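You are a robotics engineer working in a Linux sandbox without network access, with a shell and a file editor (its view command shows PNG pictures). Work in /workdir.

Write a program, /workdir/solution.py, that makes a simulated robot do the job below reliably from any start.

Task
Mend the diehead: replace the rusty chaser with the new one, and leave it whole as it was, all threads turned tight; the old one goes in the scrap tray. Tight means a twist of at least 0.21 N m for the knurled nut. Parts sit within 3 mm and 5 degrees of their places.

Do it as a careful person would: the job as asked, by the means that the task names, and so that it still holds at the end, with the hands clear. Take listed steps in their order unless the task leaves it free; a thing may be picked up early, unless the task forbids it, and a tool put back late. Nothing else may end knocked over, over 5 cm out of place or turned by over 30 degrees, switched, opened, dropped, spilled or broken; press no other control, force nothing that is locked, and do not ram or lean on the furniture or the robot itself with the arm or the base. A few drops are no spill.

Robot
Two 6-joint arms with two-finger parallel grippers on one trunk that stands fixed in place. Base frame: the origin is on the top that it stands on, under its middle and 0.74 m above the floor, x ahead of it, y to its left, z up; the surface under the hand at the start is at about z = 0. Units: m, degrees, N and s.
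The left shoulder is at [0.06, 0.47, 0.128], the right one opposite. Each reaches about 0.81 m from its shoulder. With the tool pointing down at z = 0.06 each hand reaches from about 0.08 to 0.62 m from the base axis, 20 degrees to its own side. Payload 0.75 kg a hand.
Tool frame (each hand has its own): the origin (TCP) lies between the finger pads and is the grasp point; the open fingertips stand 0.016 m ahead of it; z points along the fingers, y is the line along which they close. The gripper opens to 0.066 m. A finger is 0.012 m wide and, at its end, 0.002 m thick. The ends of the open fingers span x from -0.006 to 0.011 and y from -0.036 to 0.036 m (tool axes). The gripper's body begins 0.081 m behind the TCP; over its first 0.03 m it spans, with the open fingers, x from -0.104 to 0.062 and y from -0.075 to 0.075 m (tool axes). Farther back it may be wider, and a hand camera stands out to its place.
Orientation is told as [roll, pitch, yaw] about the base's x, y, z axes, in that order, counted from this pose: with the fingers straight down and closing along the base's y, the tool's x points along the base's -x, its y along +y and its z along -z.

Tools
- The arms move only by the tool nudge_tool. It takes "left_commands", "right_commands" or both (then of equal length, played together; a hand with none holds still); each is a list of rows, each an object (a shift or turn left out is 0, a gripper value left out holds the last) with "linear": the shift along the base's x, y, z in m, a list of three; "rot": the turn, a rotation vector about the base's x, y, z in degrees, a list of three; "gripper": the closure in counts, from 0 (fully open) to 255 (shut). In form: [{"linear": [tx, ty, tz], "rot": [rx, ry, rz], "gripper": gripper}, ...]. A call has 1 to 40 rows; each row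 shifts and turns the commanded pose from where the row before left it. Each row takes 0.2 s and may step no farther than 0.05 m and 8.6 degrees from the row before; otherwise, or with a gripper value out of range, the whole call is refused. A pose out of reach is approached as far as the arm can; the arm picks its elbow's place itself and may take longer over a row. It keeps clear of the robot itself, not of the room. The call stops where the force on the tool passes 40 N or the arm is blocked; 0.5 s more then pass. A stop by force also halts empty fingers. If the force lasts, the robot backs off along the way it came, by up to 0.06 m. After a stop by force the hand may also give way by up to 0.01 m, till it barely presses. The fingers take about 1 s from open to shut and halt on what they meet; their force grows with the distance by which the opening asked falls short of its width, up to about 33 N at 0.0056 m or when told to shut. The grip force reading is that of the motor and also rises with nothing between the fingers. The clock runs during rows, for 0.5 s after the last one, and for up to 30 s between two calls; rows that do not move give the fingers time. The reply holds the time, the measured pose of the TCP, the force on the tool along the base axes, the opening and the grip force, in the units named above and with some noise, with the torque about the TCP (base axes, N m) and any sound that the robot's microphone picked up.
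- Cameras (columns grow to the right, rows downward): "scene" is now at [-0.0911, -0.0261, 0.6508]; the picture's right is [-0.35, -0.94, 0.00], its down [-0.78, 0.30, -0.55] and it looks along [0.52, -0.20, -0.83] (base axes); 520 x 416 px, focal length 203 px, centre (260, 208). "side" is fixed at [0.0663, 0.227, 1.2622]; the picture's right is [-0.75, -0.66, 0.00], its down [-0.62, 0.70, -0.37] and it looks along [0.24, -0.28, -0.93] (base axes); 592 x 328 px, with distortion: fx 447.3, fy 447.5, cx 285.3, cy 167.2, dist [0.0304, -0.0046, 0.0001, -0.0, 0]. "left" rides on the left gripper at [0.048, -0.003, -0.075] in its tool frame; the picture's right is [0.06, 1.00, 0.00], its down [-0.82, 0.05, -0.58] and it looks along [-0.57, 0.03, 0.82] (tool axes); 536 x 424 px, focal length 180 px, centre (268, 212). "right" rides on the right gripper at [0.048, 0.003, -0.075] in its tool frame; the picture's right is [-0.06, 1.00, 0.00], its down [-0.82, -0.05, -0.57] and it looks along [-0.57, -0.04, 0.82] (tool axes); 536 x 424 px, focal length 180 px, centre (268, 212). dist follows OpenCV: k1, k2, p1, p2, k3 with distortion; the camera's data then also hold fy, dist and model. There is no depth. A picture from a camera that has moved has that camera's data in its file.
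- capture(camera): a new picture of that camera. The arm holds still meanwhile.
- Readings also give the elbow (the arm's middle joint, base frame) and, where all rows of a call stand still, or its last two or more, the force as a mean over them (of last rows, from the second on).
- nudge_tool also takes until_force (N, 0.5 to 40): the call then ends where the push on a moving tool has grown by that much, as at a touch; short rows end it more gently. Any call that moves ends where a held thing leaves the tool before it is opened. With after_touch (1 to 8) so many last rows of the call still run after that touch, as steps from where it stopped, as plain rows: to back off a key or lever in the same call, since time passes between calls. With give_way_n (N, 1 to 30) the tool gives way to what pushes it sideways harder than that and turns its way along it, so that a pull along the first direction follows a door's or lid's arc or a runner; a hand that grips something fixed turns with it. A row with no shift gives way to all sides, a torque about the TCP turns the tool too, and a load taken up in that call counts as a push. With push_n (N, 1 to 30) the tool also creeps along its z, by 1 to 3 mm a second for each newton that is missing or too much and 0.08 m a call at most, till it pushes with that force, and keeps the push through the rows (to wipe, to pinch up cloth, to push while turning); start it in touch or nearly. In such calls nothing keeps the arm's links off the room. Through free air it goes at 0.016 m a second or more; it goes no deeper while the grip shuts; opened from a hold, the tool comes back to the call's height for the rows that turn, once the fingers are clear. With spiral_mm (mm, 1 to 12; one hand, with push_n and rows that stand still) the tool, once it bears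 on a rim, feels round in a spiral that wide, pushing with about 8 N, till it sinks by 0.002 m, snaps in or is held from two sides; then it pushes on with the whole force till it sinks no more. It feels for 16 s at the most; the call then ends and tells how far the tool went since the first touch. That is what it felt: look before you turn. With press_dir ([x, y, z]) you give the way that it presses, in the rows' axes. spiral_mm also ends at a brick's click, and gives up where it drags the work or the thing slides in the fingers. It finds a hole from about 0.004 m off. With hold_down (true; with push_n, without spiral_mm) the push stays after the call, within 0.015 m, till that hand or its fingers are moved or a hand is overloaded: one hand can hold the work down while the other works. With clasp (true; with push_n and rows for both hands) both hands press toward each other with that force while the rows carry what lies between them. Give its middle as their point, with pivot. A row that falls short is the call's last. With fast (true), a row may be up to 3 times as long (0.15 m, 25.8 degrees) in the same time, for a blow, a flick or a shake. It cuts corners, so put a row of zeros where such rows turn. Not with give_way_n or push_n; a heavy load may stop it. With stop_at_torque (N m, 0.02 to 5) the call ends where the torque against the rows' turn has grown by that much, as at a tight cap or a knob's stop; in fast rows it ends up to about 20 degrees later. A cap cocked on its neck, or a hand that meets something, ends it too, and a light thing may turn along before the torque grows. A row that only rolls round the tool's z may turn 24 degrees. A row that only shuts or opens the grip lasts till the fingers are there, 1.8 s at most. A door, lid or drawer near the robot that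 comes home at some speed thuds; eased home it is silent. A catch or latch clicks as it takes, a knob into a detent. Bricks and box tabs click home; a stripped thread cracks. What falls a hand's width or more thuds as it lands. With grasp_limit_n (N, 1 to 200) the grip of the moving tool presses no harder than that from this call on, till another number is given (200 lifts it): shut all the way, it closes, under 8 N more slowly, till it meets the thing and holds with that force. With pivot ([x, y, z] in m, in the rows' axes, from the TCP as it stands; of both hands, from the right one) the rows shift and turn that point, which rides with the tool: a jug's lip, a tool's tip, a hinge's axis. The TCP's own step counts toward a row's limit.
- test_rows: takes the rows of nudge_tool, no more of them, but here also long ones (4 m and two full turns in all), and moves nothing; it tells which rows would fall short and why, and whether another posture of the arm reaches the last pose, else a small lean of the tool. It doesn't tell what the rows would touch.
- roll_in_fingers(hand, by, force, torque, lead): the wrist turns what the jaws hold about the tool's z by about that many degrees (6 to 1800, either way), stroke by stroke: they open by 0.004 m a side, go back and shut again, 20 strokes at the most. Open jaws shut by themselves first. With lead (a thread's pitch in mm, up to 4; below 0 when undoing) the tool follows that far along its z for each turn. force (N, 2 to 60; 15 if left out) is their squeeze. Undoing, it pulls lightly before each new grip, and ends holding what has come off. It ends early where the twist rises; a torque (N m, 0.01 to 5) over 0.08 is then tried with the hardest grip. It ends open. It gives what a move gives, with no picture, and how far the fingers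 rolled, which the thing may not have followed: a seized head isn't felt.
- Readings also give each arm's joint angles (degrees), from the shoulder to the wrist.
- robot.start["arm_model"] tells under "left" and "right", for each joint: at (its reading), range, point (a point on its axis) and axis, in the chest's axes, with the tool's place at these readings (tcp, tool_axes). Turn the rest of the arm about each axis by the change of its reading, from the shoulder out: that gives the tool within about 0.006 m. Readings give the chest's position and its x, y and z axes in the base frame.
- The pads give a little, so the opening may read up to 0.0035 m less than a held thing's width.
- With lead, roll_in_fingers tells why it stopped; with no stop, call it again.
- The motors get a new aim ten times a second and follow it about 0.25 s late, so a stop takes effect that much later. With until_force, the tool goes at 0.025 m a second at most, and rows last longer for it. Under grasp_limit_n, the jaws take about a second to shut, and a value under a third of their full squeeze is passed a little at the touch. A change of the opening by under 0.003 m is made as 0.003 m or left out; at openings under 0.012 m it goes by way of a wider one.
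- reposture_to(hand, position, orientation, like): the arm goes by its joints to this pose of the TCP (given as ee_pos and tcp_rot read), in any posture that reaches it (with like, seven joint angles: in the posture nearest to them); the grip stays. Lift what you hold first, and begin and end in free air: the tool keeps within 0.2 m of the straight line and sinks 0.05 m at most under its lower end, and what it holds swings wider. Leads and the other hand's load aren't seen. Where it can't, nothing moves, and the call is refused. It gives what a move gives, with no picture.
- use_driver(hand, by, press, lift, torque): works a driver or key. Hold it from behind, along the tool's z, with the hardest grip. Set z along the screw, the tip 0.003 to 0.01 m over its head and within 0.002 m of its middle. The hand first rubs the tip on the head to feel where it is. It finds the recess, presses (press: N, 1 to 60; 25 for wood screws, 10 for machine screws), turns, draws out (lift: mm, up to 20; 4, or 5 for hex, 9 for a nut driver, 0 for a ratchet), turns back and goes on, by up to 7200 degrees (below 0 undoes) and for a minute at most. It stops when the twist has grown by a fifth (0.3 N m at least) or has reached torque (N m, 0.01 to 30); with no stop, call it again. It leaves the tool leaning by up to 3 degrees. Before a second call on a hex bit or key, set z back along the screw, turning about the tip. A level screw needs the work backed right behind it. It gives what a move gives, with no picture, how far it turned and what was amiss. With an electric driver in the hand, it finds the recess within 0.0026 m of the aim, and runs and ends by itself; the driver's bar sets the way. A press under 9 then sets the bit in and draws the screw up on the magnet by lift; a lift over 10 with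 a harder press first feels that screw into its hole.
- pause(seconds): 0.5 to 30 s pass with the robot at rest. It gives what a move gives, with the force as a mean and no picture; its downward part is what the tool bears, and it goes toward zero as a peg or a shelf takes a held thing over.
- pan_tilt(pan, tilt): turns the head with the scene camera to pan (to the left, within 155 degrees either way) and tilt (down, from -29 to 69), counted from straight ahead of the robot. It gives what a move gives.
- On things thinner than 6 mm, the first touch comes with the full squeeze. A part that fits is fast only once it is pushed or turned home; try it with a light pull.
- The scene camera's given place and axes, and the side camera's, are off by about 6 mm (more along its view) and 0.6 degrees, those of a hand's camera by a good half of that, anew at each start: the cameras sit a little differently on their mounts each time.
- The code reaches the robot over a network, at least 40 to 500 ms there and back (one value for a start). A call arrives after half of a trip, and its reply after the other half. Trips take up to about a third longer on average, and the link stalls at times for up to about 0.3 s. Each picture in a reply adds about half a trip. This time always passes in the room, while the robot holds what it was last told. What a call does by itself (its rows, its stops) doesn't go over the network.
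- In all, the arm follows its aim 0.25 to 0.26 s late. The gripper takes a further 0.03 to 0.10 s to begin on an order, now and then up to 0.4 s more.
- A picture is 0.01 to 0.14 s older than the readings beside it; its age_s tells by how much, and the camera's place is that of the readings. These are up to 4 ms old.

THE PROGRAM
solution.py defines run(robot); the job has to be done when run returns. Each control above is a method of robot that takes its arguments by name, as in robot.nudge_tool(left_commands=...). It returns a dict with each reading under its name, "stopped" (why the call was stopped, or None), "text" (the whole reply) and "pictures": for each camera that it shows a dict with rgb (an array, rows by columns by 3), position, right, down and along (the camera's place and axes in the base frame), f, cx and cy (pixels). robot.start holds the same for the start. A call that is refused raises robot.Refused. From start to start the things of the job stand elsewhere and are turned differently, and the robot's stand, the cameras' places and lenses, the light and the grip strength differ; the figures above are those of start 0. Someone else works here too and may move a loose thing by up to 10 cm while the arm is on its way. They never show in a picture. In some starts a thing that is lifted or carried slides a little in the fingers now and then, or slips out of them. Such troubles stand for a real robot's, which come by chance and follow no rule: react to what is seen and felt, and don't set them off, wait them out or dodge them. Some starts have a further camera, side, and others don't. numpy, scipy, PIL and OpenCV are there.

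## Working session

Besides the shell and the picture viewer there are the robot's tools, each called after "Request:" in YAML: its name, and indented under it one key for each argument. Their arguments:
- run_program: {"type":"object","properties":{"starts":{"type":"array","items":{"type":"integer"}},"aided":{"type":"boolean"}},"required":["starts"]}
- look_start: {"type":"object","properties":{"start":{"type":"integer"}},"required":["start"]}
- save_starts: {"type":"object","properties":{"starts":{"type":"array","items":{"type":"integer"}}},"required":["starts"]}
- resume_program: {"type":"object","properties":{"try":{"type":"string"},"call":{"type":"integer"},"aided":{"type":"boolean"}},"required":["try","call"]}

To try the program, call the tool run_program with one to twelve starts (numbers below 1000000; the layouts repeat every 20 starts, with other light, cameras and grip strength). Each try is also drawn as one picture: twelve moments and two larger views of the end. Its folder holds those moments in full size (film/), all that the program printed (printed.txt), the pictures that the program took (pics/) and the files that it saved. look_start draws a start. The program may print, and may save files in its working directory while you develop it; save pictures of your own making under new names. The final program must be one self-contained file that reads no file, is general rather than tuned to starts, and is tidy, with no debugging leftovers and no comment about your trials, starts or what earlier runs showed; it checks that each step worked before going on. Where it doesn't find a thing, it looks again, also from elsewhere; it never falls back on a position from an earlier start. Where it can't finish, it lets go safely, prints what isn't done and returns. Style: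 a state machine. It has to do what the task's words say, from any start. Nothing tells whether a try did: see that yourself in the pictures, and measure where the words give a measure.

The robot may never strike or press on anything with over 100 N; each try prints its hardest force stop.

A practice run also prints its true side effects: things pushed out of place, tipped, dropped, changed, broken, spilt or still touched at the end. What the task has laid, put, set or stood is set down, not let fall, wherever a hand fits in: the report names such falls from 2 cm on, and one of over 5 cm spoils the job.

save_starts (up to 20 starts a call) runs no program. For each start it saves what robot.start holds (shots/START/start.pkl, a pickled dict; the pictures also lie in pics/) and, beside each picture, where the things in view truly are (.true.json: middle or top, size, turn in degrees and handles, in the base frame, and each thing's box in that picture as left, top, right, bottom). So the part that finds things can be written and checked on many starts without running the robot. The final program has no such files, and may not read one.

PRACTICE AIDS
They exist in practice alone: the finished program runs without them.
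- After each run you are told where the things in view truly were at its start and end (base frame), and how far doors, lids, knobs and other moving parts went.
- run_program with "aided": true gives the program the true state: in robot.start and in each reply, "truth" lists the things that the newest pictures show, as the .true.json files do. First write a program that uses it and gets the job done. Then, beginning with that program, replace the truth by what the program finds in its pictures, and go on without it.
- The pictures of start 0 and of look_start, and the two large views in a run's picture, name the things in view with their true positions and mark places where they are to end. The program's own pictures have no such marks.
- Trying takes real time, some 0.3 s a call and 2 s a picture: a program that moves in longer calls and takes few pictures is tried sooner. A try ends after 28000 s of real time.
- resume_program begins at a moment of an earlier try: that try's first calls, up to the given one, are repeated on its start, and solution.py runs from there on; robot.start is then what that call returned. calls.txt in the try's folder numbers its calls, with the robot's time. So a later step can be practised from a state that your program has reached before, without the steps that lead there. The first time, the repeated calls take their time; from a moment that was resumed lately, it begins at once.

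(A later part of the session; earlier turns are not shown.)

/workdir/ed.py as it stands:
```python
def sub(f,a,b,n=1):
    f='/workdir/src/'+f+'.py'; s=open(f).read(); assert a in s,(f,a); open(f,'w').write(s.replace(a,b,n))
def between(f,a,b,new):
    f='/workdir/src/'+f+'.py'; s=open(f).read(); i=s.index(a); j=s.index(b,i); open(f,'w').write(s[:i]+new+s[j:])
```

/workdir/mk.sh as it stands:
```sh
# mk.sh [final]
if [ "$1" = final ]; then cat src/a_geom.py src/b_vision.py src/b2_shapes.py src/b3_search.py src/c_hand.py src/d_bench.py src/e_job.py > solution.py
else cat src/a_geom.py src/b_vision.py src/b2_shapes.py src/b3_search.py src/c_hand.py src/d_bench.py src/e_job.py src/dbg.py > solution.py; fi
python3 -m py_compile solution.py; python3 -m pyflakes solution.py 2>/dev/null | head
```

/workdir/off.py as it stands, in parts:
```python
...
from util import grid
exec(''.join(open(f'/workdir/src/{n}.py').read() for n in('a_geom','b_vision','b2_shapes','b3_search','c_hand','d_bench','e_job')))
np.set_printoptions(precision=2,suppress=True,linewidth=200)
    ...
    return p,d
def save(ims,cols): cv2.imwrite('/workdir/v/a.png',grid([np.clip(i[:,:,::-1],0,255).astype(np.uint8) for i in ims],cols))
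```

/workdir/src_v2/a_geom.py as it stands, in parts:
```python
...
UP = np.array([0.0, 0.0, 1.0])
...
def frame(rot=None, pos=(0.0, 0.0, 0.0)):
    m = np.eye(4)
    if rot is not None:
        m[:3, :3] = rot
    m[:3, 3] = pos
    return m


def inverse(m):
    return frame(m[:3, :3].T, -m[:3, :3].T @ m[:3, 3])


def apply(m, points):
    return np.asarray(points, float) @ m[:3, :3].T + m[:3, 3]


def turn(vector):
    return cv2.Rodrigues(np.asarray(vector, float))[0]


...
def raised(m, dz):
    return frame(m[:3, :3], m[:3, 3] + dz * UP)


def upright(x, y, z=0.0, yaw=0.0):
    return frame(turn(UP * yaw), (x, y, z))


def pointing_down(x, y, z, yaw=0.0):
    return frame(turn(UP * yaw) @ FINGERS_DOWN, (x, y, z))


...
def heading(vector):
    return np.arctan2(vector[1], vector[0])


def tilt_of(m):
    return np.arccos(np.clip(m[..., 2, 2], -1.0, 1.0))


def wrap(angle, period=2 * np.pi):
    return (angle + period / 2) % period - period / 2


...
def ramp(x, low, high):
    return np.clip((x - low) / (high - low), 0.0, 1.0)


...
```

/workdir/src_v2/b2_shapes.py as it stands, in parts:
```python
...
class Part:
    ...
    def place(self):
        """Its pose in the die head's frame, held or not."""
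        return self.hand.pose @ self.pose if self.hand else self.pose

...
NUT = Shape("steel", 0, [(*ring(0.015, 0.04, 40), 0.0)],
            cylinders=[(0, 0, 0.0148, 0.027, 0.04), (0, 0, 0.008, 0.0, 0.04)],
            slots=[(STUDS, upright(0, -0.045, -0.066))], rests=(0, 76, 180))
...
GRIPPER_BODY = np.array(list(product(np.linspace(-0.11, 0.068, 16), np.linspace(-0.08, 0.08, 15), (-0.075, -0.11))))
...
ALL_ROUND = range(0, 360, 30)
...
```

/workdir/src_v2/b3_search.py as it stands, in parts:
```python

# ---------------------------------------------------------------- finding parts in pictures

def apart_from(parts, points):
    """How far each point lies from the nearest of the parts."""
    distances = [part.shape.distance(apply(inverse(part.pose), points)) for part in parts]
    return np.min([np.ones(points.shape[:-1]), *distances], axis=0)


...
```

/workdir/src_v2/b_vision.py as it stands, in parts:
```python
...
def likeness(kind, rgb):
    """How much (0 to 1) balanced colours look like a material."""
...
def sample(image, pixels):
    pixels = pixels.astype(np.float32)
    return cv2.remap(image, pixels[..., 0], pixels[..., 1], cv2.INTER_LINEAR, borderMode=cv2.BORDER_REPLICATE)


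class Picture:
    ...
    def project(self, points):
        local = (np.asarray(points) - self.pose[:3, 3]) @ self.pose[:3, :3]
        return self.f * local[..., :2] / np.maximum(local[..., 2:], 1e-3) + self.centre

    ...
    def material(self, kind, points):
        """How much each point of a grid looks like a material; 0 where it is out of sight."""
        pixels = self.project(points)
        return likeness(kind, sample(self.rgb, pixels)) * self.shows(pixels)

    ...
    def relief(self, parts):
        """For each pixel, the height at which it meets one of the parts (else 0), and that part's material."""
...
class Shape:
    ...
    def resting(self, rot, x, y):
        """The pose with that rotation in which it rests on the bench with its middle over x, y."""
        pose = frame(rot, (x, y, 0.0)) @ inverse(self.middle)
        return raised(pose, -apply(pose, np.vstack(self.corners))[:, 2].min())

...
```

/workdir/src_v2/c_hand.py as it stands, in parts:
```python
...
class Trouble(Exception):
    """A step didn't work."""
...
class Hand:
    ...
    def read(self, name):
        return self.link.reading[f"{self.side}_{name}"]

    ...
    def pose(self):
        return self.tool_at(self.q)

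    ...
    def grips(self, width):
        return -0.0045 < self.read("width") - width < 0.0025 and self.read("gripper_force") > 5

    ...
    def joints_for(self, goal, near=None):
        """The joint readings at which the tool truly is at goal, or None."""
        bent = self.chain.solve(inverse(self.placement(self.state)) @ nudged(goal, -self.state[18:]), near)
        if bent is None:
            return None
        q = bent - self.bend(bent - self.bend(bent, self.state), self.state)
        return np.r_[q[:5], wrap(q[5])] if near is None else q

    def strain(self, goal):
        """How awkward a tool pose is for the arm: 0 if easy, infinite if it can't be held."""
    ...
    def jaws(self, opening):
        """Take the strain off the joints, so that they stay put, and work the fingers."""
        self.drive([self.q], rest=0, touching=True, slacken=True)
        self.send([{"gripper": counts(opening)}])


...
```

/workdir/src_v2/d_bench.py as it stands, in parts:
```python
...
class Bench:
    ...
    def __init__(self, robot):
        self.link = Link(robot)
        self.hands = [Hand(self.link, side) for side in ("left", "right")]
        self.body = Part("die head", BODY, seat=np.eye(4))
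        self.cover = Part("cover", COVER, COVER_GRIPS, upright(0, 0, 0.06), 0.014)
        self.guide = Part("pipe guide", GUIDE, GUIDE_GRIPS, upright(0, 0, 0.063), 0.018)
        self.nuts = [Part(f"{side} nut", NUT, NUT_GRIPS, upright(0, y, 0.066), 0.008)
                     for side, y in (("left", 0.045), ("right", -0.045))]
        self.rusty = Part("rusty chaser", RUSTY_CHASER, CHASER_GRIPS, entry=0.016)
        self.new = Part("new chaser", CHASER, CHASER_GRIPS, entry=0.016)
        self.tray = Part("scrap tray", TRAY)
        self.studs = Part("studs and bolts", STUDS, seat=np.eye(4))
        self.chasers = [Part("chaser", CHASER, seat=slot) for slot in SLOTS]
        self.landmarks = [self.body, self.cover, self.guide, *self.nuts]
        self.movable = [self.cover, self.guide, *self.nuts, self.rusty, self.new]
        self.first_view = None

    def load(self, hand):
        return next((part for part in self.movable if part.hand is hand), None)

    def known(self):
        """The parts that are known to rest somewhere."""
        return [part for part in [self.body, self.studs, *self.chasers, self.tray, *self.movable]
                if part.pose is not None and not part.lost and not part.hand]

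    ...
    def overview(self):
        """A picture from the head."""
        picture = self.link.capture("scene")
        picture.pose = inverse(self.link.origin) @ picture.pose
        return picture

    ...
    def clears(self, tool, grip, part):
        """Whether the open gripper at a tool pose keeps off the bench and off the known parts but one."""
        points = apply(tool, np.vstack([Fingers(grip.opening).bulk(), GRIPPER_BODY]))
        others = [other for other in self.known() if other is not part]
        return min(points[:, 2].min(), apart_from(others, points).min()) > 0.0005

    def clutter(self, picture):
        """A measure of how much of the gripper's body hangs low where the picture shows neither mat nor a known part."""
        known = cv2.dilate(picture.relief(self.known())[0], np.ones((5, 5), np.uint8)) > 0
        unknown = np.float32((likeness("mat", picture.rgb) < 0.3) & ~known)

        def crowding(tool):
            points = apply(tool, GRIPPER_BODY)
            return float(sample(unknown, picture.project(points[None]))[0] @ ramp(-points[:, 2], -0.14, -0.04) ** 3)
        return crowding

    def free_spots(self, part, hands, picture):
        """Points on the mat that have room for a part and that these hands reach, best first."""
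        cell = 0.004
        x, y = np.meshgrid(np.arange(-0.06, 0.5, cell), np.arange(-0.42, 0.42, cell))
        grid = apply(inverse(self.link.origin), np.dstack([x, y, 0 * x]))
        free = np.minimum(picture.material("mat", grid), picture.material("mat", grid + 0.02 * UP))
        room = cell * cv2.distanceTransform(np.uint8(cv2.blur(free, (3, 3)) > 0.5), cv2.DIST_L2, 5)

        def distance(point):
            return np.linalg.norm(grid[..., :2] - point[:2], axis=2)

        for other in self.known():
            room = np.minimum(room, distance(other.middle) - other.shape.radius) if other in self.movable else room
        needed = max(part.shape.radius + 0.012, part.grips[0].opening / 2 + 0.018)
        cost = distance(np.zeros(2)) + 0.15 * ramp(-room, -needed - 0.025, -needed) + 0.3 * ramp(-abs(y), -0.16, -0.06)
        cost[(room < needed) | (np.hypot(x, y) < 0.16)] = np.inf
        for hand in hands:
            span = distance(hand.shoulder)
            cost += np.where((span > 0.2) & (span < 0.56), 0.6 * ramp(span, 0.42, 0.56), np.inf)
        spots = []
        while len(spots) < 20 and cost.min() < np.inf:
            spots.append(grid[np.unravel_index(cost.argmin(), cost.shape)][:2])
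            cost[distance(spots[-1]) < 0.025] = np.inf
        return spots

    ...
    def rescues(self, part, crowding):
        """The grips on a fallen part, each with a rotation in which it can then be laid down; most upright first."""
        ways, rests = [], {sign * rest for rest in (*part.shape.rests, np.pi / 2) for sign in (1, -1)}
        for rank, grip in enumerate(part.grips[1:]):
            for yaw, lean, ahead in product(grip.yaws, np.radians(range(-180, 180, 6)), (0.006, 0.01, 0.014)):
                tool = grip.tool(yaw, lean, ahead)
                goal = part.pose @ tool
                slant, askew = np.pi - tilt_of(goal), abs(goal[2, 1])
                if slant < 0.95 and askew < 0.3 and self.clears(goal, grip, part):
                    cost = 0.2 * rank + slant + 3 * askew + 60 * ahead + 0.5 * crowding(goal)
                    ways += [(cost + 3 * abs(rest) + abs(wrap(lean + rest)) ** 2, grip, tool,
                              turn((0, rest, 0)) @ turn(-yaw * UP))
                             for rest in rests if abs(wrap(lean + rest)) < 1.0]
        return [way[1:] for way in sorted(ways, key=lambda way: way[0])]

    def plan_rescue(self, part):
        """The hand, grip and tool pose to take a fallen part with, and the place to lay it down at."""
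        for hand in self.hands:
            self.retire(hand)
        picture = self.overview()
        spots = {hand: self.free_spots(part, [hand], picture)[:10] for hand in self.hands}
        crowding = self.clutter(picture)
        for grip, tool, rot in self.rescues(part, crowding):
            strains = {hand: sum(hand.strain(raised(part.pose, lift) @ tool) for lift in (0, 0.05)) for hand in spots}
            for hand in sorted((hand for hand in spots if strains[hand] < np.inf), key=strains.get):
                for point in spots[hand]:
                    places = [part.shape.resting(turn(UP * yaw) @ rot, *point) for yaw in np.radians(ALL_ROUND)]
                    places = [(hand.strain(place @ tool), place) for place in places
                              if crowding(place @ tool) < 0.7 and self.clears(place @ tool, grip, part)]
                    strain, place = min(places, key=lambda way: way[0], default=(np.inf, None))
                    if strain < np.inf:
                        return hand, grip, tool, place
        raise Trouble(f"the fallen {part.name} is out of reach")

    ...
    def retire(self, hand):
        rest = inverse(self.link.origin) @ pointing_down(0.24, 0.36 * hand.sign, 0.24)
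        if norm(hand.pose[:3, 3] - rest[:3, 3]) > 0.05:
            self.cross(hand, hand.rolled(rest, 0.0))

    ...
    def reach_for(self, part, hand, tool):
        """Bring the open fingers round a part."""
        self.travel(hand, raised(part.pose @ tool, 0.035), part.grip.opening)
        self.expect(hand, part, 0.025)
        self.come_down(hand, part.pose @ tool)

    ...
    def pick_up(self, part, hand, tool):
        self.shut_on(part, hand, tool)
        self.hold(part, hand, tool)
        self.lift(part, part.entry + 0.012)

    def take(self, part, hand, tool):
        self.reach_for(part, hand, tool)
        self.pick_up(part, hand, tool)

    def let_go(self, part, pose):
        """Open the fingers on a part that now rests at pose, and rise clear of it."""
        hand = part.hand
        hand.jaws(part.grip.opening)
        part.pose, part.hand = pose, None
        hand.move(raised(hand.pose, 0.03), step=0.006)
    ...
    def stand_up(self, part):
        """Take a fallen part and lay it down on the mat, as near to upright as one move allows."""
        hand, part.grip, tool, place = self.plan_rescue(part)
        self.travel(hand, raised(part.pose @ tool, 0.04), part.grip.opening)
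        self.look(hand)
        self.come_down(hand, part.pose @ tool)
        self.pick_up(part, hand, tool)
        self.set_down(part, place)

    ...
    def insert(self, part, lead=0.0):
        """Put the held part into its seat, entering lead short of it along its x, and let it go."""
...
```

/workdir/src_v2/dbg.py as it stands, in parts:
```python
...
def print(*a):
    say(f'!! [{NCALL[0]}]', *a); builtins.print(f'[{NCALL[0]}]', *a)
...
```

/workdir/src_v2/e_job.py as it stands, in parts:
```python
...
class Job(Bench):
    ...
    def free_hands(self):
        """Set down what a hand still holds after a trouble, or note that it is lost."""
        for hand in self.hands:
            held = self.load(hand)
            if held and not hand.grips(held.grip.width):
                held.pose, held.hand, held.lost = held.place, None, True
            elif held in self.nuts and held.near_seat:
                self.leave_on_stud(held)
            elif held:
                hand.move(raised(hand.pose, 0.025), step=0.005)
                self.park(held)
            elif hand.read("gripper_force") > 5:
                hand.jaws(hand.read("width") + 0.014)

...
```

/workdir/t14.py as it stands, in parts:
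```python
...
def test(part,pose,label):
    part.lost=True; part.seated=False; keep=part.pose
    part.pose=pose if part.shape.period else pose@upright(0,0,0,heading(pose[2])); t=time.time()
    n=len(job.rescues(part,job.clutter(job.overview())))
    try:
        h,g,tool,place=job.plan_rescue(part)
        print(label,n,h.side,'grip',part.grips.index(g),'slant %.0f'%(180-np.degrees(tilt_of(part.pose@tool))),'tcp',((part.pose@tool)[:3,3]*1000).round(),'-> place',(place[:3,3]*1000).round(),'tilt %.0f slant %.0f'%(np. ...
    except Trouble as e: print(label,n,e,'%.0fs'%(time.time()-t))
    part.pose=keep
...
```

```bash
cd /workdir && cat > ckl.py <<'EOF'
# load a checkpoint offline: job = ck(run, n, scene_png)
import json, os, pickle, time, sys
os.makedirs('/tmp/ckl', exist_ok=True); os.chdir('/tmp/ckl')
src=''.join(open(f'/workdir/src/{n}.py').read() for n in('a_geom','b_vision','b2_shapes','b3_search','c_hand','d_bench','e_job'))
exec(src)
np.set_printoptions(precision=2,suppress=True,linewidth=200)
from PIL import Image
class Load(pickle.Unpickler):
    def persistent_load(s, k): return s.robot if k == 'robot' else eval(k, globals())
def ck(run,n,scene):
    shot=json.load(open(f'/workdir/runs/{run}/pics/{scene}_scene.json')); shot['rgb']=np.array(Image.open(f'/workdir/runs/{run}/pics/{scene}_scene.png').convert('RGB'))
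    class R:
        Refused=KeyError
        def capture(camera): return {'pictures':{'scene':shot}}
    u=Load(open(f'/workdir/runs/{run}/ck/{n:04d}.pkl','rb')); u.robot=R
    _,(job,state)=u.load(); job.retire=lambda h:None
    return job
def lying(shape,c,tilt,head,spin=0):
    return frame(turn((0,0,np.radians(head)))@turn((0,np.radians(tilt),0))@turn((0,0,np.radians(spin))),c)@inverse(shape.middle)
def put(part,pose):
    part.lost=True; part.seated=False; part.hand=None
    part.pose=pose if part.shape.period else pose@upright(0,0,0,heading(pose[2]))
def slant(m): return 180-np.degrees(tilt_of(m))
EOF
cat > t22.py <<'EOF'
from ckl import *
job=ck('027_start2',785,'776')
n=job.nuts[0]; put(n,lying(NUT,(-.266,.174,.013),76,-22))
print(job.link.origin[:3,3], [(p.name,p.middle*1000) for p in job.known()])
pic=job.overview(); cr=job.clutter(pic)
ways=job.rescues(n,cr); print(len(ways))
spots={h:job.free_spots(n,[h],pic)[:10] for h in job.hands}
print([np.round(s*1000) for s in spots[job.hands[0]]])
for g,tool,rot in ways[:25]:
    h=job.hands[0]
    st=[h.strain(raised(n.pose,l)@tool) for l in (0,.05)]
    q=h.joints_for(n.pose@tool)
    print(n.grips.index(g),'slant %.0f tilt %.0f'%(slant(n.pose@tool),np.degrees(tilt_of(rot))),st,None if q is None else np.degrees(q).round(), job.hands[1].strain(n.pose@tool))
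print(np.degrees(h.chain.limits))
EOF
python3 t22.py
```

```text
[ 0.35 -0.02  0.  ] [('die head', array([ 0.,  0., 23.])), ('studs and bolts', array([ 0.,  0., 37.])), ('chaser', array([24.04, 24.04, 45.  ])), ('chaser', array([-24.04, -24.04,  45.  ])), ('chaser', array([ 24.04, -24.04,  45.  ])), ('scrap tray', array([  35.19, -174.73,   15.  ])), ('cover', array([ 0.11, -0.06, 70.81])), ('pipe guide', array([ -95.28, -138.96,   14.  ])), ('right nut', array([-191.78, -140.34,   20.  ])), ('rusty chaser', array([  35.29, -172.57,   19.  ])), ('new chaser', array([-24.03,  24.36,  46.08]))]
722
[array([-211.,  251.]), array([-239.,  255.]), array([-211.,  279.]), array([-267.,  251.]), array([-239.,  283.]), array([-291.,  243.]), array([-199.,  227.]), array([-267.,  279.]), array([-343.,  179.]), array([-183.,  123.])]
3 slant 22 tilt 0 [0.04797997832182228, 0.011357180816452747] [  76.   13.  119.   19.   62. -136.] inf
3 slant 22 tilt 0 [0.045299590742581115, 0.009545750191901] [  76.   13.  119.   19.   63. -136.] inf
3 slant 22 tilt 0 [0.042719659681697164, 0.007799507464182258] [  76.   12.  118.   19.   64. -136.] inf
3 slant 28 tilt 0 [0.1080923506358229, 0.07010495621379245] [  74.   16.  117.   23.   67. -140.] inf
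2 slant 22 tilt 0 [0.04777314785941183, 0.013183530027314283] [  75.   13.  118.   19.   63. -137.] inf
3 slant 28 tilt 0 [0.10517851461180083, 0.06803792278023549] [  74.   15.  116.   22.   68. -140.] inf
2 slant 22 tilt 0 [0.04526909643694347, 0.011731369161799886] [  75.   13.  117.   18.   64. -137.] inf
3 slant 28 tilt 0 [0.1023567898633278, 0.06603925389245335] [  73.   15.  116.   22.   68. -140.] inf
4 slant 22 tilt 0 [0.0501027260397052, 0.015437142224803635] [  75.   14.  117.   18.   63. -137.] inf
3 slant 34 tilt 0 [0.15811978294441445, 0.12049574731887933] [  71.   19.  114.   25.   72. -143.] inf
4 slant 22 tilt 0 [0.047574137077521415, 0.014145854253827556] [  75.   14.  117.   18.   64. -137.] inf
2 slant 28 tilt 0 [0.10640819305140779, 0.0704644660611989] [  73.   16.  115.   22.   68. -140.] inf
1 slant 22 tilt 0 [0.04590394295522122, 0.02400491294252691] [  72.   14.  114.   17.   67. -138.] inf
3 slant 34 tilt 0 [0.1550462620499498, 0.11822518619573519] [  71.   19.  114.   25.   73. -143.] inf
1 slant 22 tilt 0 [0.05031921159320645, 0.02512443701063788] [  73.   15.  115.   18.   65. -138.] inf
1 slant 22 tilt 0 [0.048075040698421466, 0.024555826312062334] [  73.   15.  114.   17.   66. -138.] inf
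2 slant 28 tilt 0 [0.10366093304052407, 0.06850215654827185] [  72.   16.  115.   22.   69. -140.] inf
1 slant 8 tilt 76 [0.0, 0.0] [  88.    5.  127.  -11.   45. -105.] inf
1 slant 2 tilt 76 [0.0, 0.0] [  85.    6.  125.   -3.   48. -115.] inf
2 slant 2 tilt 76 [0.0, 0.0] [  88.    5.  127.   -4.   46. -111.] inf
1 slant 14 tilt 76 [0.02864015983941995, 0.0034060523482996596] [ 92.   4. 129. -20.  43. -95.] inf
2 slant 4 tilt 76 [0.0, 0.0] [  84.    7.  125.    4.   50. -119.] inf
1 slant 8 tilt 76 [0.0, 0.0] [  88.    4.  126.  -11.   46. -106.] inf
3 slant 34 tilt 0 [0.15206319307734495, 0.11602352473422362] [  71.   18.  113.   25.   73. -143.] inf
1 slant 2 tilt 76 [0.0, 0.0] [  85.    6.  124.   -3.   49. -115.] inf
[[-175.  175.]
 [-104.   70.]
 [   2.  178.]
 [-175.  175.]
 [-105.  126.]
 [-175.  175.]]
```

View /workdir/runs/027_start2/pics/776_scene.png

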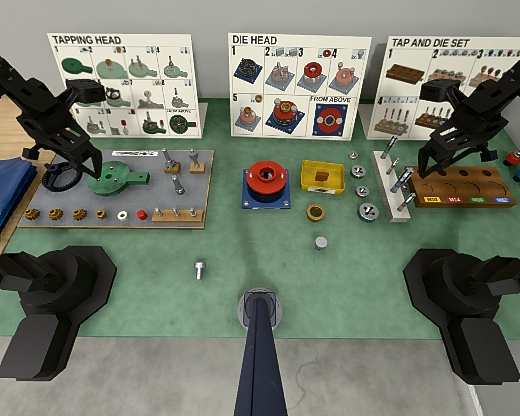

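```bash
cd /workdir && cat > t22.py <<'EOF'
from ckl import *
job=ck('027_start2',785,'776')
n=job.nuts[0]; put(n,lying(NUT,(-.266,.174,.013),76,-22))
pic=job.overview(); cr=job.clutter(pic)
ways=job.rescues(n,cr); print(len(ways))
h=job.hands[0]
spots=job.free_spots(n,[h],pic)[:10]
seen=set()
for g,tool,rot in ways:
    key=(n.grips.index(g),round(slant(n.pose@tool)),round(np.degrees(tilt_of(rot))), (n.pose@tool)[2,0]>0)
    if key in seen or key[2]>1 or key[0]>2: continue
    seen.add(key)
    P=[NUT.resting(turn(UP*y)@rot,*p) for p in spots for y in np.radians(ALL_ROUND)]
    c=np.array([(cr(p@tool),job.clears(p@tool,g,n),h.strain(p@tool)) for p in P])
    print(key,'crowd %.1f'%cr(n.pose@tool),'place slant %.0f'%slant(P[0]@tool),'min crowd %.1f'%c[:,0].min(),'clear',c[:,1].sum(),'reach',(c[:,2]<9).sum(),'all',((c[:,0]<.7)&(c[:,1]>0)&(c[:,2]<9)).sum())
known = cv2.dilate(pic.relief(job.known())[0], np.ones((5, 5), np.uint8)) > 0
unknown = np.float32((likeness("mat", pic.rgb) < 0.3) & ~known)
im=pic.rgb.copy(); im[unknown>0]*=0.3
for u in pic.project(apply(n.pose@ways[0][1],GRIPPER_BODY)): cv2.circle(im,tuple(u.astype(int)),0,(255,0,255))
cv2.imwrite('/workdir/v/a.png',cv2.resize(np.clip(im[:,:,::-1],0,255).astype(np.uint8),None,fx=2,fy=2))
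EOF
python3 t22.py
```

```text
722
(2, 22, 0, np.False_) crowd 2.7 place slant 54 min crowd 0.0 clear 0.0 reach 88 all 0
(2, 28, 0, np.False_) crowd 4.6 place slant 48 min crowd 0.0 clear 0.0 reach 94 all 0
(1, 22, 0, np.False_) crowd 4.6 place slant 54 min crowd 0.0 clear 0.0 reach 88 all 0
(2, 34, 0, np.False_) crowd 7.1 place slant 42 min crowd 0.0 clear 0.0 reach 98 all 0
(1, 28, 0, np.False_) crowd 7.5 place slant 48 min crowd 0.0 clear 117.0 reach 94 all 5
(2, 40, 0, np.False_) crowd 10.1 place slant 36 min crowd 0.0 clear 117.0 reach 97 all 3
(1, 34, 0, np.False_) crowd 11.5 place slant 42 min crowd 0.0 clear 118.0 reach 99 all 5
(2, 46, 0, np.False_) crowd 12.8 place slant 30 min crowd 0.0 clear 118.0 reach 98 all 3
(1, 22, 0, np.True_) crowd 13.2 place slant 54 min crowd 0.0 clear 120.0 reach 78 all 7
(2, 22, 0, np.True_) crowd 14.9 place slant 54 min crowd 0.0 clear 120.0 reach 74 all 5
(2, 52, 0, np.False_) crowd 16.6 place slant 24 min crowd 0.1 clear 120.0 reach 107 all 6
(1, 40, 0, np.False_) crowd 17.7 place slant 36 min crowd 0.0 clear 119.0 reach 102 all 6
(1, 28, 0, np.True_) crowd 20.7 place slant 48 min crowd 0.0 clear 120.0 reach 83 all 8
(1, 46, 0, np.False_) crowd 24.1 place slant 30 min crowd 0.0 clear 120.0 reach 104 all 8
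(2, 28, 0, np.True_) crowd 22.6 place slant 48 min crowd 0.0 clear 120.0 reach 83 all 4
(1, 52, 0, np.False_) crowd 27.9 place slant 24 min crowd 0.0 clear 120.0 reach 114 all 13
(1, 34, 0, np.True_) crowd 28.3 place slant 42 min crowd 0.0 clear 120.0 reach 84 all 11
(2, 34, 0, np.True_) crowd 29.9 place slant 42 min crowd 0.0 clear 120.0 reach 83 all 4
(2, 40, 0, np.True_) crowd 34.2 place slant 36 min crowd 0.0 clear 120.0 reach 81 all 5
(1, 40, 0, np.True_) crowd 35.7 place slant 36 min crowd 0.0 clear 120.0 reach 88 all 18
```

View /workdir/v/a.png

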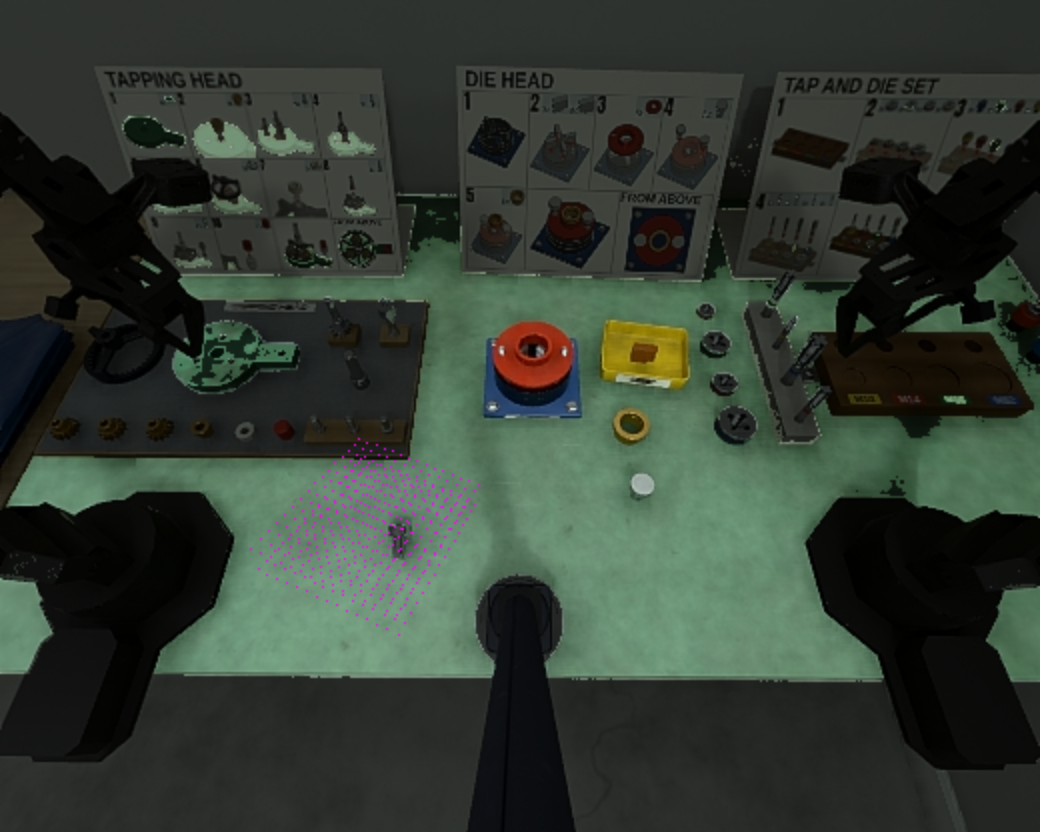

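```bash
cd /workdir && cat > /tmp/e1.py <<'EOF'
import sys; sys.path.insert(0,'/workdir')
from ed import *
between('d_bench','    def clutter(self, picture):','    def free_spots(','''    def clutter(self, picture, part):
        """A measure of how much of the gripper's body hangs low over what is neither mat, nor known, nor that part."""
        known = cv2.dilate(picture.relief([*self.known(), part])[0], np.ones((5, 5), np.uint8)) > 0
        unknown = np.float32((likeness("mat", picture.rgb) < 0.3) & ~known)

        def crowding(tool):
            points = apply(tool, GRIPPER_BODY)
            taken = sample(unknown, picture.project([points, points * (1, 1, 0)])).min(axis=0)
            return float(taken @ ramp(-points[:, 2], -0.14, -0.04) ** 3)
        return crowding

''')
sub('d_bench','''                    cost = 0.2 * rank + slant + 3 * askew + 60 * ahead + 0.5 * crowding(goal)
''','''                    tried = sum(np.abs((goal - other) * (1, 1, 1, 10)).max() < 0.25 for other in self.tried)
                    cost = 0.2 * rank + slant + 3 * askew + 60 * ahead + 0.5 * crowding(goal) + 3 * tried
''')
between('d_bench','        crowding = self.clutter(picture)\n','        raise Trouble(f"the fallen','''        crowding = self.clutter(picture, part)

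        def effort(hand, grip, goal):
            return hand.strain(goal) if crowding(goal) < 0.7 and self.clears(goal, grip, part) else np.inf

        def next_effort(hand, grip, place):
            """What it takes to get hold of a part again, from its top end, if it doesn't stand at that place."""
            over = upright(*(place @ part.shape.middle)[:3, 3], heading(place[:, 2])) @ frame(turn((0, 0.75, 0)))
            return 0.0 if tilt_of(place) < 0.1 else min(effort(hand, grip, over @ pointing_down(0, 0, 0.025, yaw))
                                                        for yaw in (0, np.pi))

        for grip, tool, rot in self.rescues(part, crowding):
            strains = {hand: sum(hand.strain(raised(part.pose, lift) @ tool) for lift in (0, 0.05)) for hand in spots}
            for hand in sorted((hand for hand in spots if strains[hand] < np.inf), key=strains.get):
                for point in spots[hand]:
                    places = [part.shape.resting(turn(UP * yaw) @ rot, *point) for yaw in np.radians(ALL_ROUND)]
                    efforts = [effort(hand, grip, place @ tool) + next_effort(hand, grip, place) for place in places]
                    if min(efforts) < np.inf:
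                        return hand, grip, tool, places[np.argmin(efforts)]
''')
sub('d_bench','''        hand, part.grip, tool, place = self.plan_rescue(part)
''','''        hand, part.grip, tool, place = self.plan_rescue(part)
        self.tried.append(part.pose @ tool)
''')
sub('d_bench','''        self.first_view = None
''','''        self.first_view, self.tried = None, []
''')
sub('d_bench','''        self.reach_for(part, hand, tool)
        self.pick_up(part, hand, tool)

''','''        try:
            self.reach_for(part, hand, tool)
            self.pick_up(part, hand, tool)
        except Trouble:
            part.lost = not (part.seated or part.hand)
            raise

''')
sub('e_job','''                held.pose, held.hand, held.lost = held.place, None, True
            elif held in self.nuts''','''                held.pose, held.hand, held.lost = held.place, None, True
                hand.jaws(held.grip.opening)
            elif held in self.nuts''')
EOF
python3 /tmp/e1.py && cat ed.py && grep -n "def relief" -A14 src/b_vision.py && sed -i 's/job.clutter(job.overview())/job.clutter(job.overview(),part)/' t14.py && sh mk.sh && grep -n "def free_spots" src/d_bench.py; grep -n "the fallen" -B3 -A2 src/d_bench.py
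```

```text
def sub(f,a,b,n=1):
    f='/workdir/src/'+f+'.py'; s=open(f).read(); assert a in s,(f,a); open(f,'w').write(s.replace(a,b,n))
def between(f,a,b,new):
    f='/workdir/src/'+f+'.py'; s=open(f).read(); i=s.index(a); j=s.index(b,i); open(f,'w').write(s[:i]+new+s[j:])
92:    def relief(self, parts):
93-        """For each pixel, the height at which it meets one of the parts (else 0), and that part's material."""
94-        eye, pixels = self.pose[:3, 3], np.dstack(np.indices(self.covered.shape)[::-1])
95-        rays = np.dstack([(pixels - self.centre) / self.f, np.ones(self.covered.shape)]) @ self.pose[:3, :3].T
96-        heights, kinds = np.zeros(self.covered.shape, np.float32), np.full(self.covered.shape, "", object)
97-        for part in parts:
98-            corners = apply(part.pose, np.vstack(part.shape.corners))
99-            mask = (self.silhouette(corners) > 0) & (rays[..., 2] < -0.1)
100-            levels = np.arange(corners[:, 2].max() - 0.0003, corners[:, 2].min(), -0.0015)
101-            points = eye + (rays[mask] / rays[mask][:, 2:])[:, None] * (levels - eye[2])[:, None]
102-            tops = np.zeros_like(heights)
103-            tops[mask] = (levels * (part.shape.distance(apply(inverse(part.pose), points)) < 0)).max(axis=1)
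104-            kinds[tops > heights] = part.shape.kind
105-            heights = np.maximum(heights, tops)
106-        return heights, kinds
221:    def free_spots(self, part, hands, picture):
295-                    efforts = [effort(hand, grip, place @ tool) + next_effort(hand, grip, place) for place in places]
296-                    if min(efforts) < np.inf:
297-                        return hand, grip, tool, places[np.argmin(efforts)]
298:        raise Trouble(f"the fallen {part.name} is out of reach")
299-
300-    # ---- moving
```

```bash
cd /workdir && cat > t23.py <<'EOF'
from ckl import *
seed=int(sys.argv[1]); rng=np.random.default_rng(seed)
job=ck('027_start2',785,'776'); job.tried=[]
def sim(part,rot,label):
    keep=(part.pose,part.lost,part.seated)
    pic=job.overview()
    while True:
        p=rng.uniform((-.3,-.25),(.1,.25))
        pose=part.shape.resting(turn(UP*rng.uniform(0,6.28))@rot,*p)
        pts=apply(pose,np.vstack(part.shape.corners))
        if pic.material('mat',(pts*(1,1,0))[None]).min()>.5 and apart_from([o for o in job.known() if o is not part],pts).min()>.002: break
    out=[]; t=time.time()
    for k in range(6):
        put(part,pose)
        if part.stands: break
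        try: h,g,tool,pose=job.plan_rescue(part)
        except Trouble as e: out.append('FAIL'); break
        out.append(f'{h.side[0]}{part.grips.index(g)} s{slant(part.pose@tool):.0f}>t{np.degrees(tilt_of(pose)):.0f} s{slant(pose@tool):.0f} {(pose[:2,3]*1000).round()}')
    print(label,(p*1000).round(),' | '.join(out),'%.0fs'%(time.time()-t),flush=True)
    part.pose,part.lost,part.seated=keep
Y=lambda d:turn((0,np.radians(d),0)); X=lambda d:turn((np.radians(d),0,0))
for k in range(3):
    sim(job.nuts[0],Y(76),'nut lying'); sim(job.nuts[0],Y(180),'nut up')
    sim(job.new,X(90),'ch flat'); sim(job.new,Y(90),'ch end'); sim(job.guide,Y(75),'guide lying'); sim(job.guide,Y(180),'guide up')
EOF
(timeout 560 python3 t23.py 1 > /tmp/o1.txt 2>&1 &) ; timeout 560 python3 t23.py 2; cat /tmp/o1.txt
```

```text
nut lying [-195. -101.] r1 s2>t76 s2 [-161. -246.] | r1 s46>t0 s30 [-171. -229.] 8s
nut up [-263.   50.] l2 s48>t76 s56 [-166.  113.] | l1 s46>t0 s30 [-211.  251.] 12s
ch flat [-225. -222.] r2 s0>t90 s0 [-127. -222.] | r2 s0>t90 s0 [-127. -222.] | r2 s0>t90 s0 [-127. -222.] | r2 s0>t90 s0 [-127. -222.] | r2 s0>t90 s0 [-127. -222.] | r2 s0>t90 s0 [-127. -222.] 5s
ch end [-127.   85.] l1 s54>t0 s36 [-199.  231.] 1s
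guide lying [-173.  212.] l1 s45>t0 s30 [-219.  263.] 1s
guide up [-164.   11.] r2 s48>t90 s42 [-227. -222.] | r1 s48>t0 s42 [-187. -237.] 18s
nut lying [-260. -231.] r1 s2>t76 s2 [-161. -246.] | r1 s46>t0 s30 [-171. -229.] 7s
nut up [-231. -159.] r2 s48>t76 s56 [-190. -229.] | r1 s28>t0 s48 [-171. -229.] 43s
ch flat [-255. -240.] r2 s0>t90 s0 [-127. -222.] | r2 s0>t90 s0 [-127. -222.] | r2 s0>t90 s0 [-127. -222.] | r2 s0>t90 s0 [-127. -222.] | r2 s0>t90 s0 [-127. -222.] | r2 s0>t90 s0 [-127. -222.] 4s
ch end [-260.  -25.] l1 s6>t90 s6 [-223.  258.] | r1 s48>t0 s42 [-135. -209.] 1s
guide lying [-182.  214.] r1 s51>t0 s24 [-187. -237.] 1s
guide up [-295. -102.] r2 s54>t90 s36 [-227. -222.] | r1 s48>t0 s42 [-187. -237.] 13s
nut lying [-280.  -55.] r1 s8>t76 s8 [-161. -246.] | r1 s46>t0 s30 [-171. -229.] 4s
nut up [ -91. -247.] r2 s48>t76 s56 [-190. -229.] | r1 s28>t0 s48 [-171. -229.] 35s
ch flat [-216.  -30.] r2 s48>t0 s42 [-135. -209.] 1s
ch end [ -55. -107.] r1 s0>t90 s0 [-127. -222.] | r1 s42>t0 s48 [-135. -209.] 2s
guide lying [-75. 135.] l1 s9>t75 s9 [-219.  277.] | r1 s45>t0 s30 [-187. -237.] 2s
guide up [-226.  -22.] r2 s48>t90 s42 [-227. -222.] | r1 s48>t0 s42 [-187. -237.] 16s
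nut lying [-289.  127.] l2 s2>t76 s2 [-257.  268.] | l1 s46>t0 s30 [-211.  251.] 4s
nut up [-168.  144.] l2 s48>t76 s56 [-166.  113.] | l1 s46>t0 s30 [-211.  251.] 23s
ch flat [-119. -183.] r2 s0>t90 s0 [-127. -222.] | r2 s0>t90 s0 [-127. -222.] | r2 s0>t90 s0 [-127. -222.] | r2 s0>t90 s0 [-127. -222.] | r2 s0>t90 s0 [-127. -222.] | r2 s0>t90 s0 [-127. -222.] 4s
ch end [-219. -119.] r1 s30>t90 s30 [-150. -209.] | r1 s54>t0 s36 [-135. -209.] 2s
guide lying [-188.   -7.] r1 s51>t0 s24 [-187. -237.] 1s
guide up [ 85. 112.] l2 s0>t180 s0 [-219.  263.] | r2 s42>t90 s48 [-227. -222.] | r1 s48>t0 s42 [-187. -237.] 22s
nut lying [ -94. -192.] r1 s2>t76 s2 [-161. -246.] | r1 s46>t0 s30 [-171. -229.] 6s
nut up [-275.   71.] l2 s48>t76 s56 [-166.  113.] | l1 s46>t0 s30 [-211.  251.] 14s
ch flat [-96.   5.] r2 s48>t0 s42 [-135. -209.] 1s
ch end [-223. -209.] r1 s48>t0 s42 [-135. -209.] 2s
guide lying [-190. -246.] r2 s21>t0 s54 [-187. -237.] 3s
guide up [-214.   70.] r2 s54>t90 s36 [-227. -222.] | r1 s48>t0 s42 [-187. -237.] 20s
nut lying [-290.   87.] FAIL 10s
nut up [-202.  134.] l2 s48>t76 s56 [-166.  113.] | l1 s46>t0 s30 [-211.  251.] 32s
ch flat [-234.  -62.] r2 s54>t0 s36 [-135. -209.] 1s
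ch end [-298. -119.] r1 s0>t90 s0 [-127. -222.] | r1 s42>t0 s48 [-135. -209.] 2s
guide lying [-258.   67.] FAIL 6s
guide up [-163.   22.] r2 s54>t90 s36 [-227. -222.] | r1 s48>t0 s42 [-187. -237.] 17s
```

```bash
cd /workdir && cat > t24.py <<'EOF'
from ckl import *
job=ck('027_start2',785,'776'); job.tried=[]
part=job.new
put(part,part.shape.resting(turn(UP*1)@turn((np.pi/2,0,0)),-.225,-.222))
for k in range(2):
    h,g,tool,pose=job.plan_rescue(part); print(h.side,slant(part.pose@tool),pose[:3,3],pose[:3,2])
    if tilt_of(pose)<.1: put(part,part.shape.resting(turn(UP*4)@turn((np.pi/2,0,0)),-.225,-.222))
    else: put(part,pose)
pic=job.overview(); cr=job.clutter(pic,part)
over = upright(*part.middle, heading(part.pose[:, 2])) @ frame(turn((0, 0.75, 0)))
for yaw in (0,np.pi):
    t=over@pointing_down(0,0,.025,yaw); print('generic',t[2,0]>0,cr(t),job.clears(t,g,part),h.strain(t))
for g,tool,rot in job.rescues(part,cr)[:20]:
    print(part.grips.index(g),'slant %.0f tilt %.0f'%(slant(part.pose@tool),np.degrees(tilt_of(rot))),(part.pose@tool)[2,0]>0,cr(part.pose@tool),[h.strain(raised(part.pose,l)@tool) for l in (0,.05)])
EOF
python3 t24.py
```

```text
right 48.0 [-0.13 -0.21  0.  ] [0. 0. 1.]
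right 48.00000000000003 [-0.13 -0.21  0.  ] [0. 0. 1.]
generic True 0.0 True inf
generic False 0.0 True 0.2282070831325733
2 slant 54 tilt 0 False 0.0 [inf, inf]
2 slant 48 tilt 0 False 0.0 [0.2642246819851167, 0.2239777652888067]
2 slant 42 tilt 0 False 0.0 [0.23098042075567463, 0.18761695226490513]
2 slant 36 tilt 0 False 0.0 [0.1911637444658928, 0.14532620736894186]
2 slant 36 tilt 0 True 0.0 [0.06380119902120168, 0.05262448073061299]
2 slant 0 tilt 90 False 0.0 [0.0, 0.0]
2 slant 0 tilt 90 False 0.0 [0.0, 0.0]
2 slant 6 tilt 90 False 0.0 [0.0, 0.0]
2 slant 6 tilt 90 True 0.0 [0.0, 0.0]
2 slant 6 tilt 90 False 0.0 [0.0, 0.0]
2 slant 6 tilt 90 True 0.0 [0.0, 0.0]
2 slant 0 tilt 90 False 0.0 [0.0, 0.0]
2 slant 0 tilt 90 False 0.0 [0.0, 0.0]
2 slant 6 tilt 90 False 0.0 [0.0, 0.0]
2 slant 6 tilt 90 True 0.0 [0.0, 0.0]
2 slant 6 tilt 90 False 0.0 [0.0, 0.0]
2 slant 6 tilt 90 True 0.0 [0.0, 0.0]
2 slant 12 tilt 90 False 0.0 [0.0, 0.0]
2 slant 12 tilt 90 False 0.0 [0.020381253729955945, 0.0]
2 slant 12 tilt 90 True 0.0 [0.0, 0.0]
```

```bash
cd /workdir && cat > t24.py <<'EOF'
from ckl import *
job=ck('027_start2',785,'776'); job.tried=[]
part=job.new
for y in np.arange(0,6.3,.7):
    put(part,part.shape.resting(turn(UP*y)@turn((np.pi/2,0,0)),-.225,-.222))
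    h,g,tool,pose=job.plan_rescue(part); print(h.side,slant(part.pose@tool),pose[:3,3],pose[:3,2])
    if tilt_of(pose)>.1: put(part,pose); break
pic=job.overview(); cr=job.clutter(pic,part)
over = upright(*part.middle, heading(part.pose[:, 2])) @ frame(turn((0, 0.75, 0)))
for yaw in (0,np.pi):
    t=over@pointing_down(0,0,.025,yaw); print('generic',t[2,0]>0,cr(t),job.clears(t,g,part),h.strain(t))
for g,tool,rot in job.rescues(part,cr)[:8]:
    print(part.grips.index(g),'slant %.0f tilt %.0f'%(slant(part.pose@tool),np.degrees(tilt_of(rot))),(part.pose@tool)[2,0]>0,cr(part.pose@tool),[h.strain(raised(part.pose,l)@tool) for l in (0,.05)], tool[:3,3]*1000)
EOF
python3 t24.py
```

```text
right 0.0 [-0.13 -0.22  0.01] [-0.5   0.87  0.  ]
generic True 0.0 True 0.08088320383003295
generic False 0.0 True 0.20433185768513806
2 slant 0 tilt 90 False 0.0 [0.0, 0.0] [-0. 10. 21.]
2 slant 0 tilt 90 False 0.1605291542968752 [0.0, 0.0] [ 0. 10. 15.]
2 slant 6 tilt 90 False 0.0 [0.0, 0.0] [-0.   10.26 19.94]
2 slant 6 tilt 90 True 0.0 [0.0, 0.0] [-0.    9.63 22.03]
2 slant 6 tilt 90 False 0.09869400816697678 [0.0, 0.0] [ 0.   10.26 16.06]
2 slant 0 tilt 90 False 0.0 [0.0, 0.0] [-0. 14. 21.]
2 slant 0 tilt 90 False 0.17809518847656264 [0.0, 0.0] [ 0. 14. 15.]
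2 slant 6 tilt 90 True 0.46105791333055 [0.0, 0.0] [ 0.    9.63 13.97]
```

```bash
cd /workdir && cat > /tmp/e2.py <<'EOF'
import sys; sys.path.insert(0,'/workdir')
from ed import *
between('d_bench','    def rescues(self, part, crowding):','        raise Trouble(f"the fallen','''    def rescues(self, part, crowding):
        """The grips on a fallen part, each with its heading and a tilt to lay it down at; most upright first."""
        ways, rests = [], {sign * rest for rest in (*part.shape.rests, np.pi / 2) for sign in (1, -1)}
        for rank, grip in enumerate(part.grips[1:]):
            for yaw, lean, ahead in product(grip.yaws, np.radians(range(-180, 180, 6)), (0.006, 0.01, 0.014)):
                tool = grip.tool(yaw, lean, ahead)
                goal = part.pose @ tool
                slant, askew = np.pi - tilt_of(goal), abs(goal[2, 1])
                if slant < 0.95 and askew < 0.3 and self.clears(goal, grip, part):
                    tried = sum(np.abs((goal - other) * (1, 1, 1, 10)).max() < 0.25 for other in self.tried)
                    cost = 0.2 * rank + slant + 3 * askew + 60 * ahead + 0.5 * crowding(goal) + 3 * tried
                    ways += [(cost + 3 * abs(rest) + wrap(lean + rest) ** 2, grip, tool, yaw, rest)
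                             for rest in rests if abs(wrap(lean + rest)) < 1.0]
        return [way[1:] for way in sorted(ways, key=lambda way: way[0])]

    def plan_rescue(self, part):
        """The hand, grip and tool pose to take a fallen part with, and the place to lay it down at.

        If it won't stand there yet, it is laid so that it can be taken again from nearer its top.
        """
        for hand in self.hands:
            self.retire(hand)
        picture = self.overview()
        spots = {hand: self.free_spots(part, [hand], picture) for hand in self.hands}
        crowding = self.clutter(picture, part)

        def effort(hand, grip, goals):
            return min([np.inf] + [hand.strain(goal) for goal in goals
                                   if crowding(goal) < 0.7 and self.clears(goal, grip, part)])

        for grip, tool, yaw, rest in self.rescues(part, crowding):
            rot, lean = turn((0, rest, 0)) @ turn(-yaw * UP), 0.84 * np.sign(rest) - rest
            again = np.array([grip.tool(yaw, lean, 0.014), grip.tool(yaw + np.pi, -lean, 0.014)])
            strains = {hand: sum(hand.strain(raised(part.pose, lift) @ tool) for lift in (0, 0.05)) for hand in spots}
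            for hand in sorted((hand for hand in spots if strains[hand] < np.inf), key=strains.get):
                for point in spots[hand]:
                    places = [part.shape.resting(turn(UP * spin) @ rot, *point) for spin in np.radians(ALL_ROUND)]
                    efforts = [effort(hand, grip, [place @ tool]) for place in places]
                    efforts = [first + effort(hand, grip, place @ again) if first < np.inf else first
                               for first, place in zip(efforts, places)]
                    if min(efforts) < np.inf:
                        return hand, grip, tool, places[np.argmin(efforts)]
''')
EOF
python3 /tmp/e2.py && sh mk.sh && (timeout 560 python3 t23.py 1 > /tmp/o1.txt 2>&1 &) ; timeout 560 python3 t23.py 2; sleep 20; cat /tmp/o1.txt
```

```text
nut lying [-195. -101.] r1 s2>t76 s2 [-161. -246.] | r1 s46>t0 s30 [-171. -229.] 9s
nut up [-263.   50.] r2 s48>t76 s56 [-127. -217.] | r1 s46>t0 s30 [-171. -229.] 11s
ch flat [-225. -222.] r2 s0>t90 s0 [-122. -201.] | r2 s54>t0 s36 [-135. -209.] 2s
ch end [-127.   85.] l1 s54>t0 s36 [-199.  231.] 1s
guide lying [-173.  212.] l1 s45>t0 s30 [-219.  263.] 1s
guide up [-164.   11.] l2 s54>t90 s36 [-195.  118.] | l1 s54>t0 s36 [-219.  263.] 10s
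nut lying [-260. -231.] r1 s2>t76 s2 [-161. -246.] | r1 s46>t0 s30 [-171. -229.] 8s
nut up [-231. -159.] r2 s48>t76 s56 [-127. -217.] | r1 s46>t0 s30 [-171. -229.] 23s
ch flat [-255. -240.] r2 s0>t90 s0 [-122. -201.] | r2 s54>t0 s36 [-135. -209.] 1s
ch end [-260.  -25.] l1 s6>t90 s6 [-223.  228.] | l1 s48>t0 s42 [-199.  231.] 1s
guide lying [-182.  214.] r1 s51>t0 s24 [-187. -237.] 1s
guide up [-295. -102.] r2 s54>t90 s36 [-269. -141.] | r1 s0>t75 s15 [-175. -244.] | r1 s45>t0 s30 [-187. -237.] 12s
nut lying [-280.  -55.] r1 s8>t76 s8 [-161. -246.] | r1 s46>t0 s30 [-171. -229.] 5s
nut up [ -91. -247.] r2 s48>t76 s56 [-127. -217.] | r1 s46>t0 s30 [-171. -229.] 25s
ch flat [-216.  -30.] r2 s48>t0 s42 [-135. -209.] 1s
ch end [ -55. -107.] r1 s0>t90 s0 [-135. -224.] | r1 s48>t0 s42 [-135. -209.] 3s
guide lying [-75. 135.] l1 s9>t75 s9 [-306.  263.] | l1 s45>t0 s30 [-219.  263.] 3s
guide up [-226.  -22.] l2 s54>t90 s36 [-195.  118.] | l1 s54>t0 s36 [-219.  263.] 8s
nut lying [-289.  127.] l2 s2>t76 s2 [-286.  251.] | l1 s28>t0 s48 [-211.  251.] 4s
nut up [-168.  144.] r2 s54>t90 s36 [-130. -207.] | r1 s54>t0 s36 [-171. -229.] 15s
ch flat [-119. -183.] r2 s0>t90 s0 [-122. -201.] | r2 s54>t0 s36 [-135. -209.] 1s
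ch end [-219. -119.] r1 s30>t90 s30 [-120. -209.] | r1 s54>t0 s36 [-135. -209.] 1s
guide lying [-188.   -7.] r1 s51>t0 s24 [-187. -237.] 1s
guide up [ 85. 112.] l2 s0>t180 s0 [-219.  263.] | l2 s54>t90 s36 [-195.  118.] | l1 s54>t0 s36 [-219.  263.] 13s
nut lying [ -94. -192.] r1 s2>t76 s2 [-161. -246.] | r1 s46>t0 s30 [-171. -229.] 7s
nut up [-275.   71.] r2 s48>t76 s56 [-127. -217.] | r1 s46>t0 s30 [-171. -229.] 11s
ch flat [-96.   5.] r2 s48>t0 s42 [-135. -209.] 1s
ch end [-223. -209.] r1 s48>t0 s42 [-135. -209.] 3s
guide lying [-190. -246.] r2 s21>t0 s54 [-187. -237.] 4s
guide up [-214.   70.] r2 s54>t90 s36 [-269. -141.] | r1 s0>t75 s15 [-175. -244.] | r1 s45>t0 s30 [-187. -237.] 15s
nut lying [-290.   87.] FAIL 9s
nut up [-202.  134.] r2 s48>t76 s56 [-127. -217.] | r1 s46>t0 s30 [-171. -229.] 20s
ch flat [-234.  -62.] r2 s54>t0 s36 [-135. -209.] 1s
ch end [-298. -119.] r1 s0>t90 s0 [-127. -222.] | r1 s42>t0 s48 [-135. -209.] 2s
guide lying [-258.   67.] FAIL 8s
guide up [-163.   22.] l2 s54>t90 s36 [-195.  118.] | l1 s54>t0 s36 [-219.  263.] 8s
```

```bash
cd /workdir && mv stress.txt stress_old.txt && sh mk.sh
```

```text
(no output)
```

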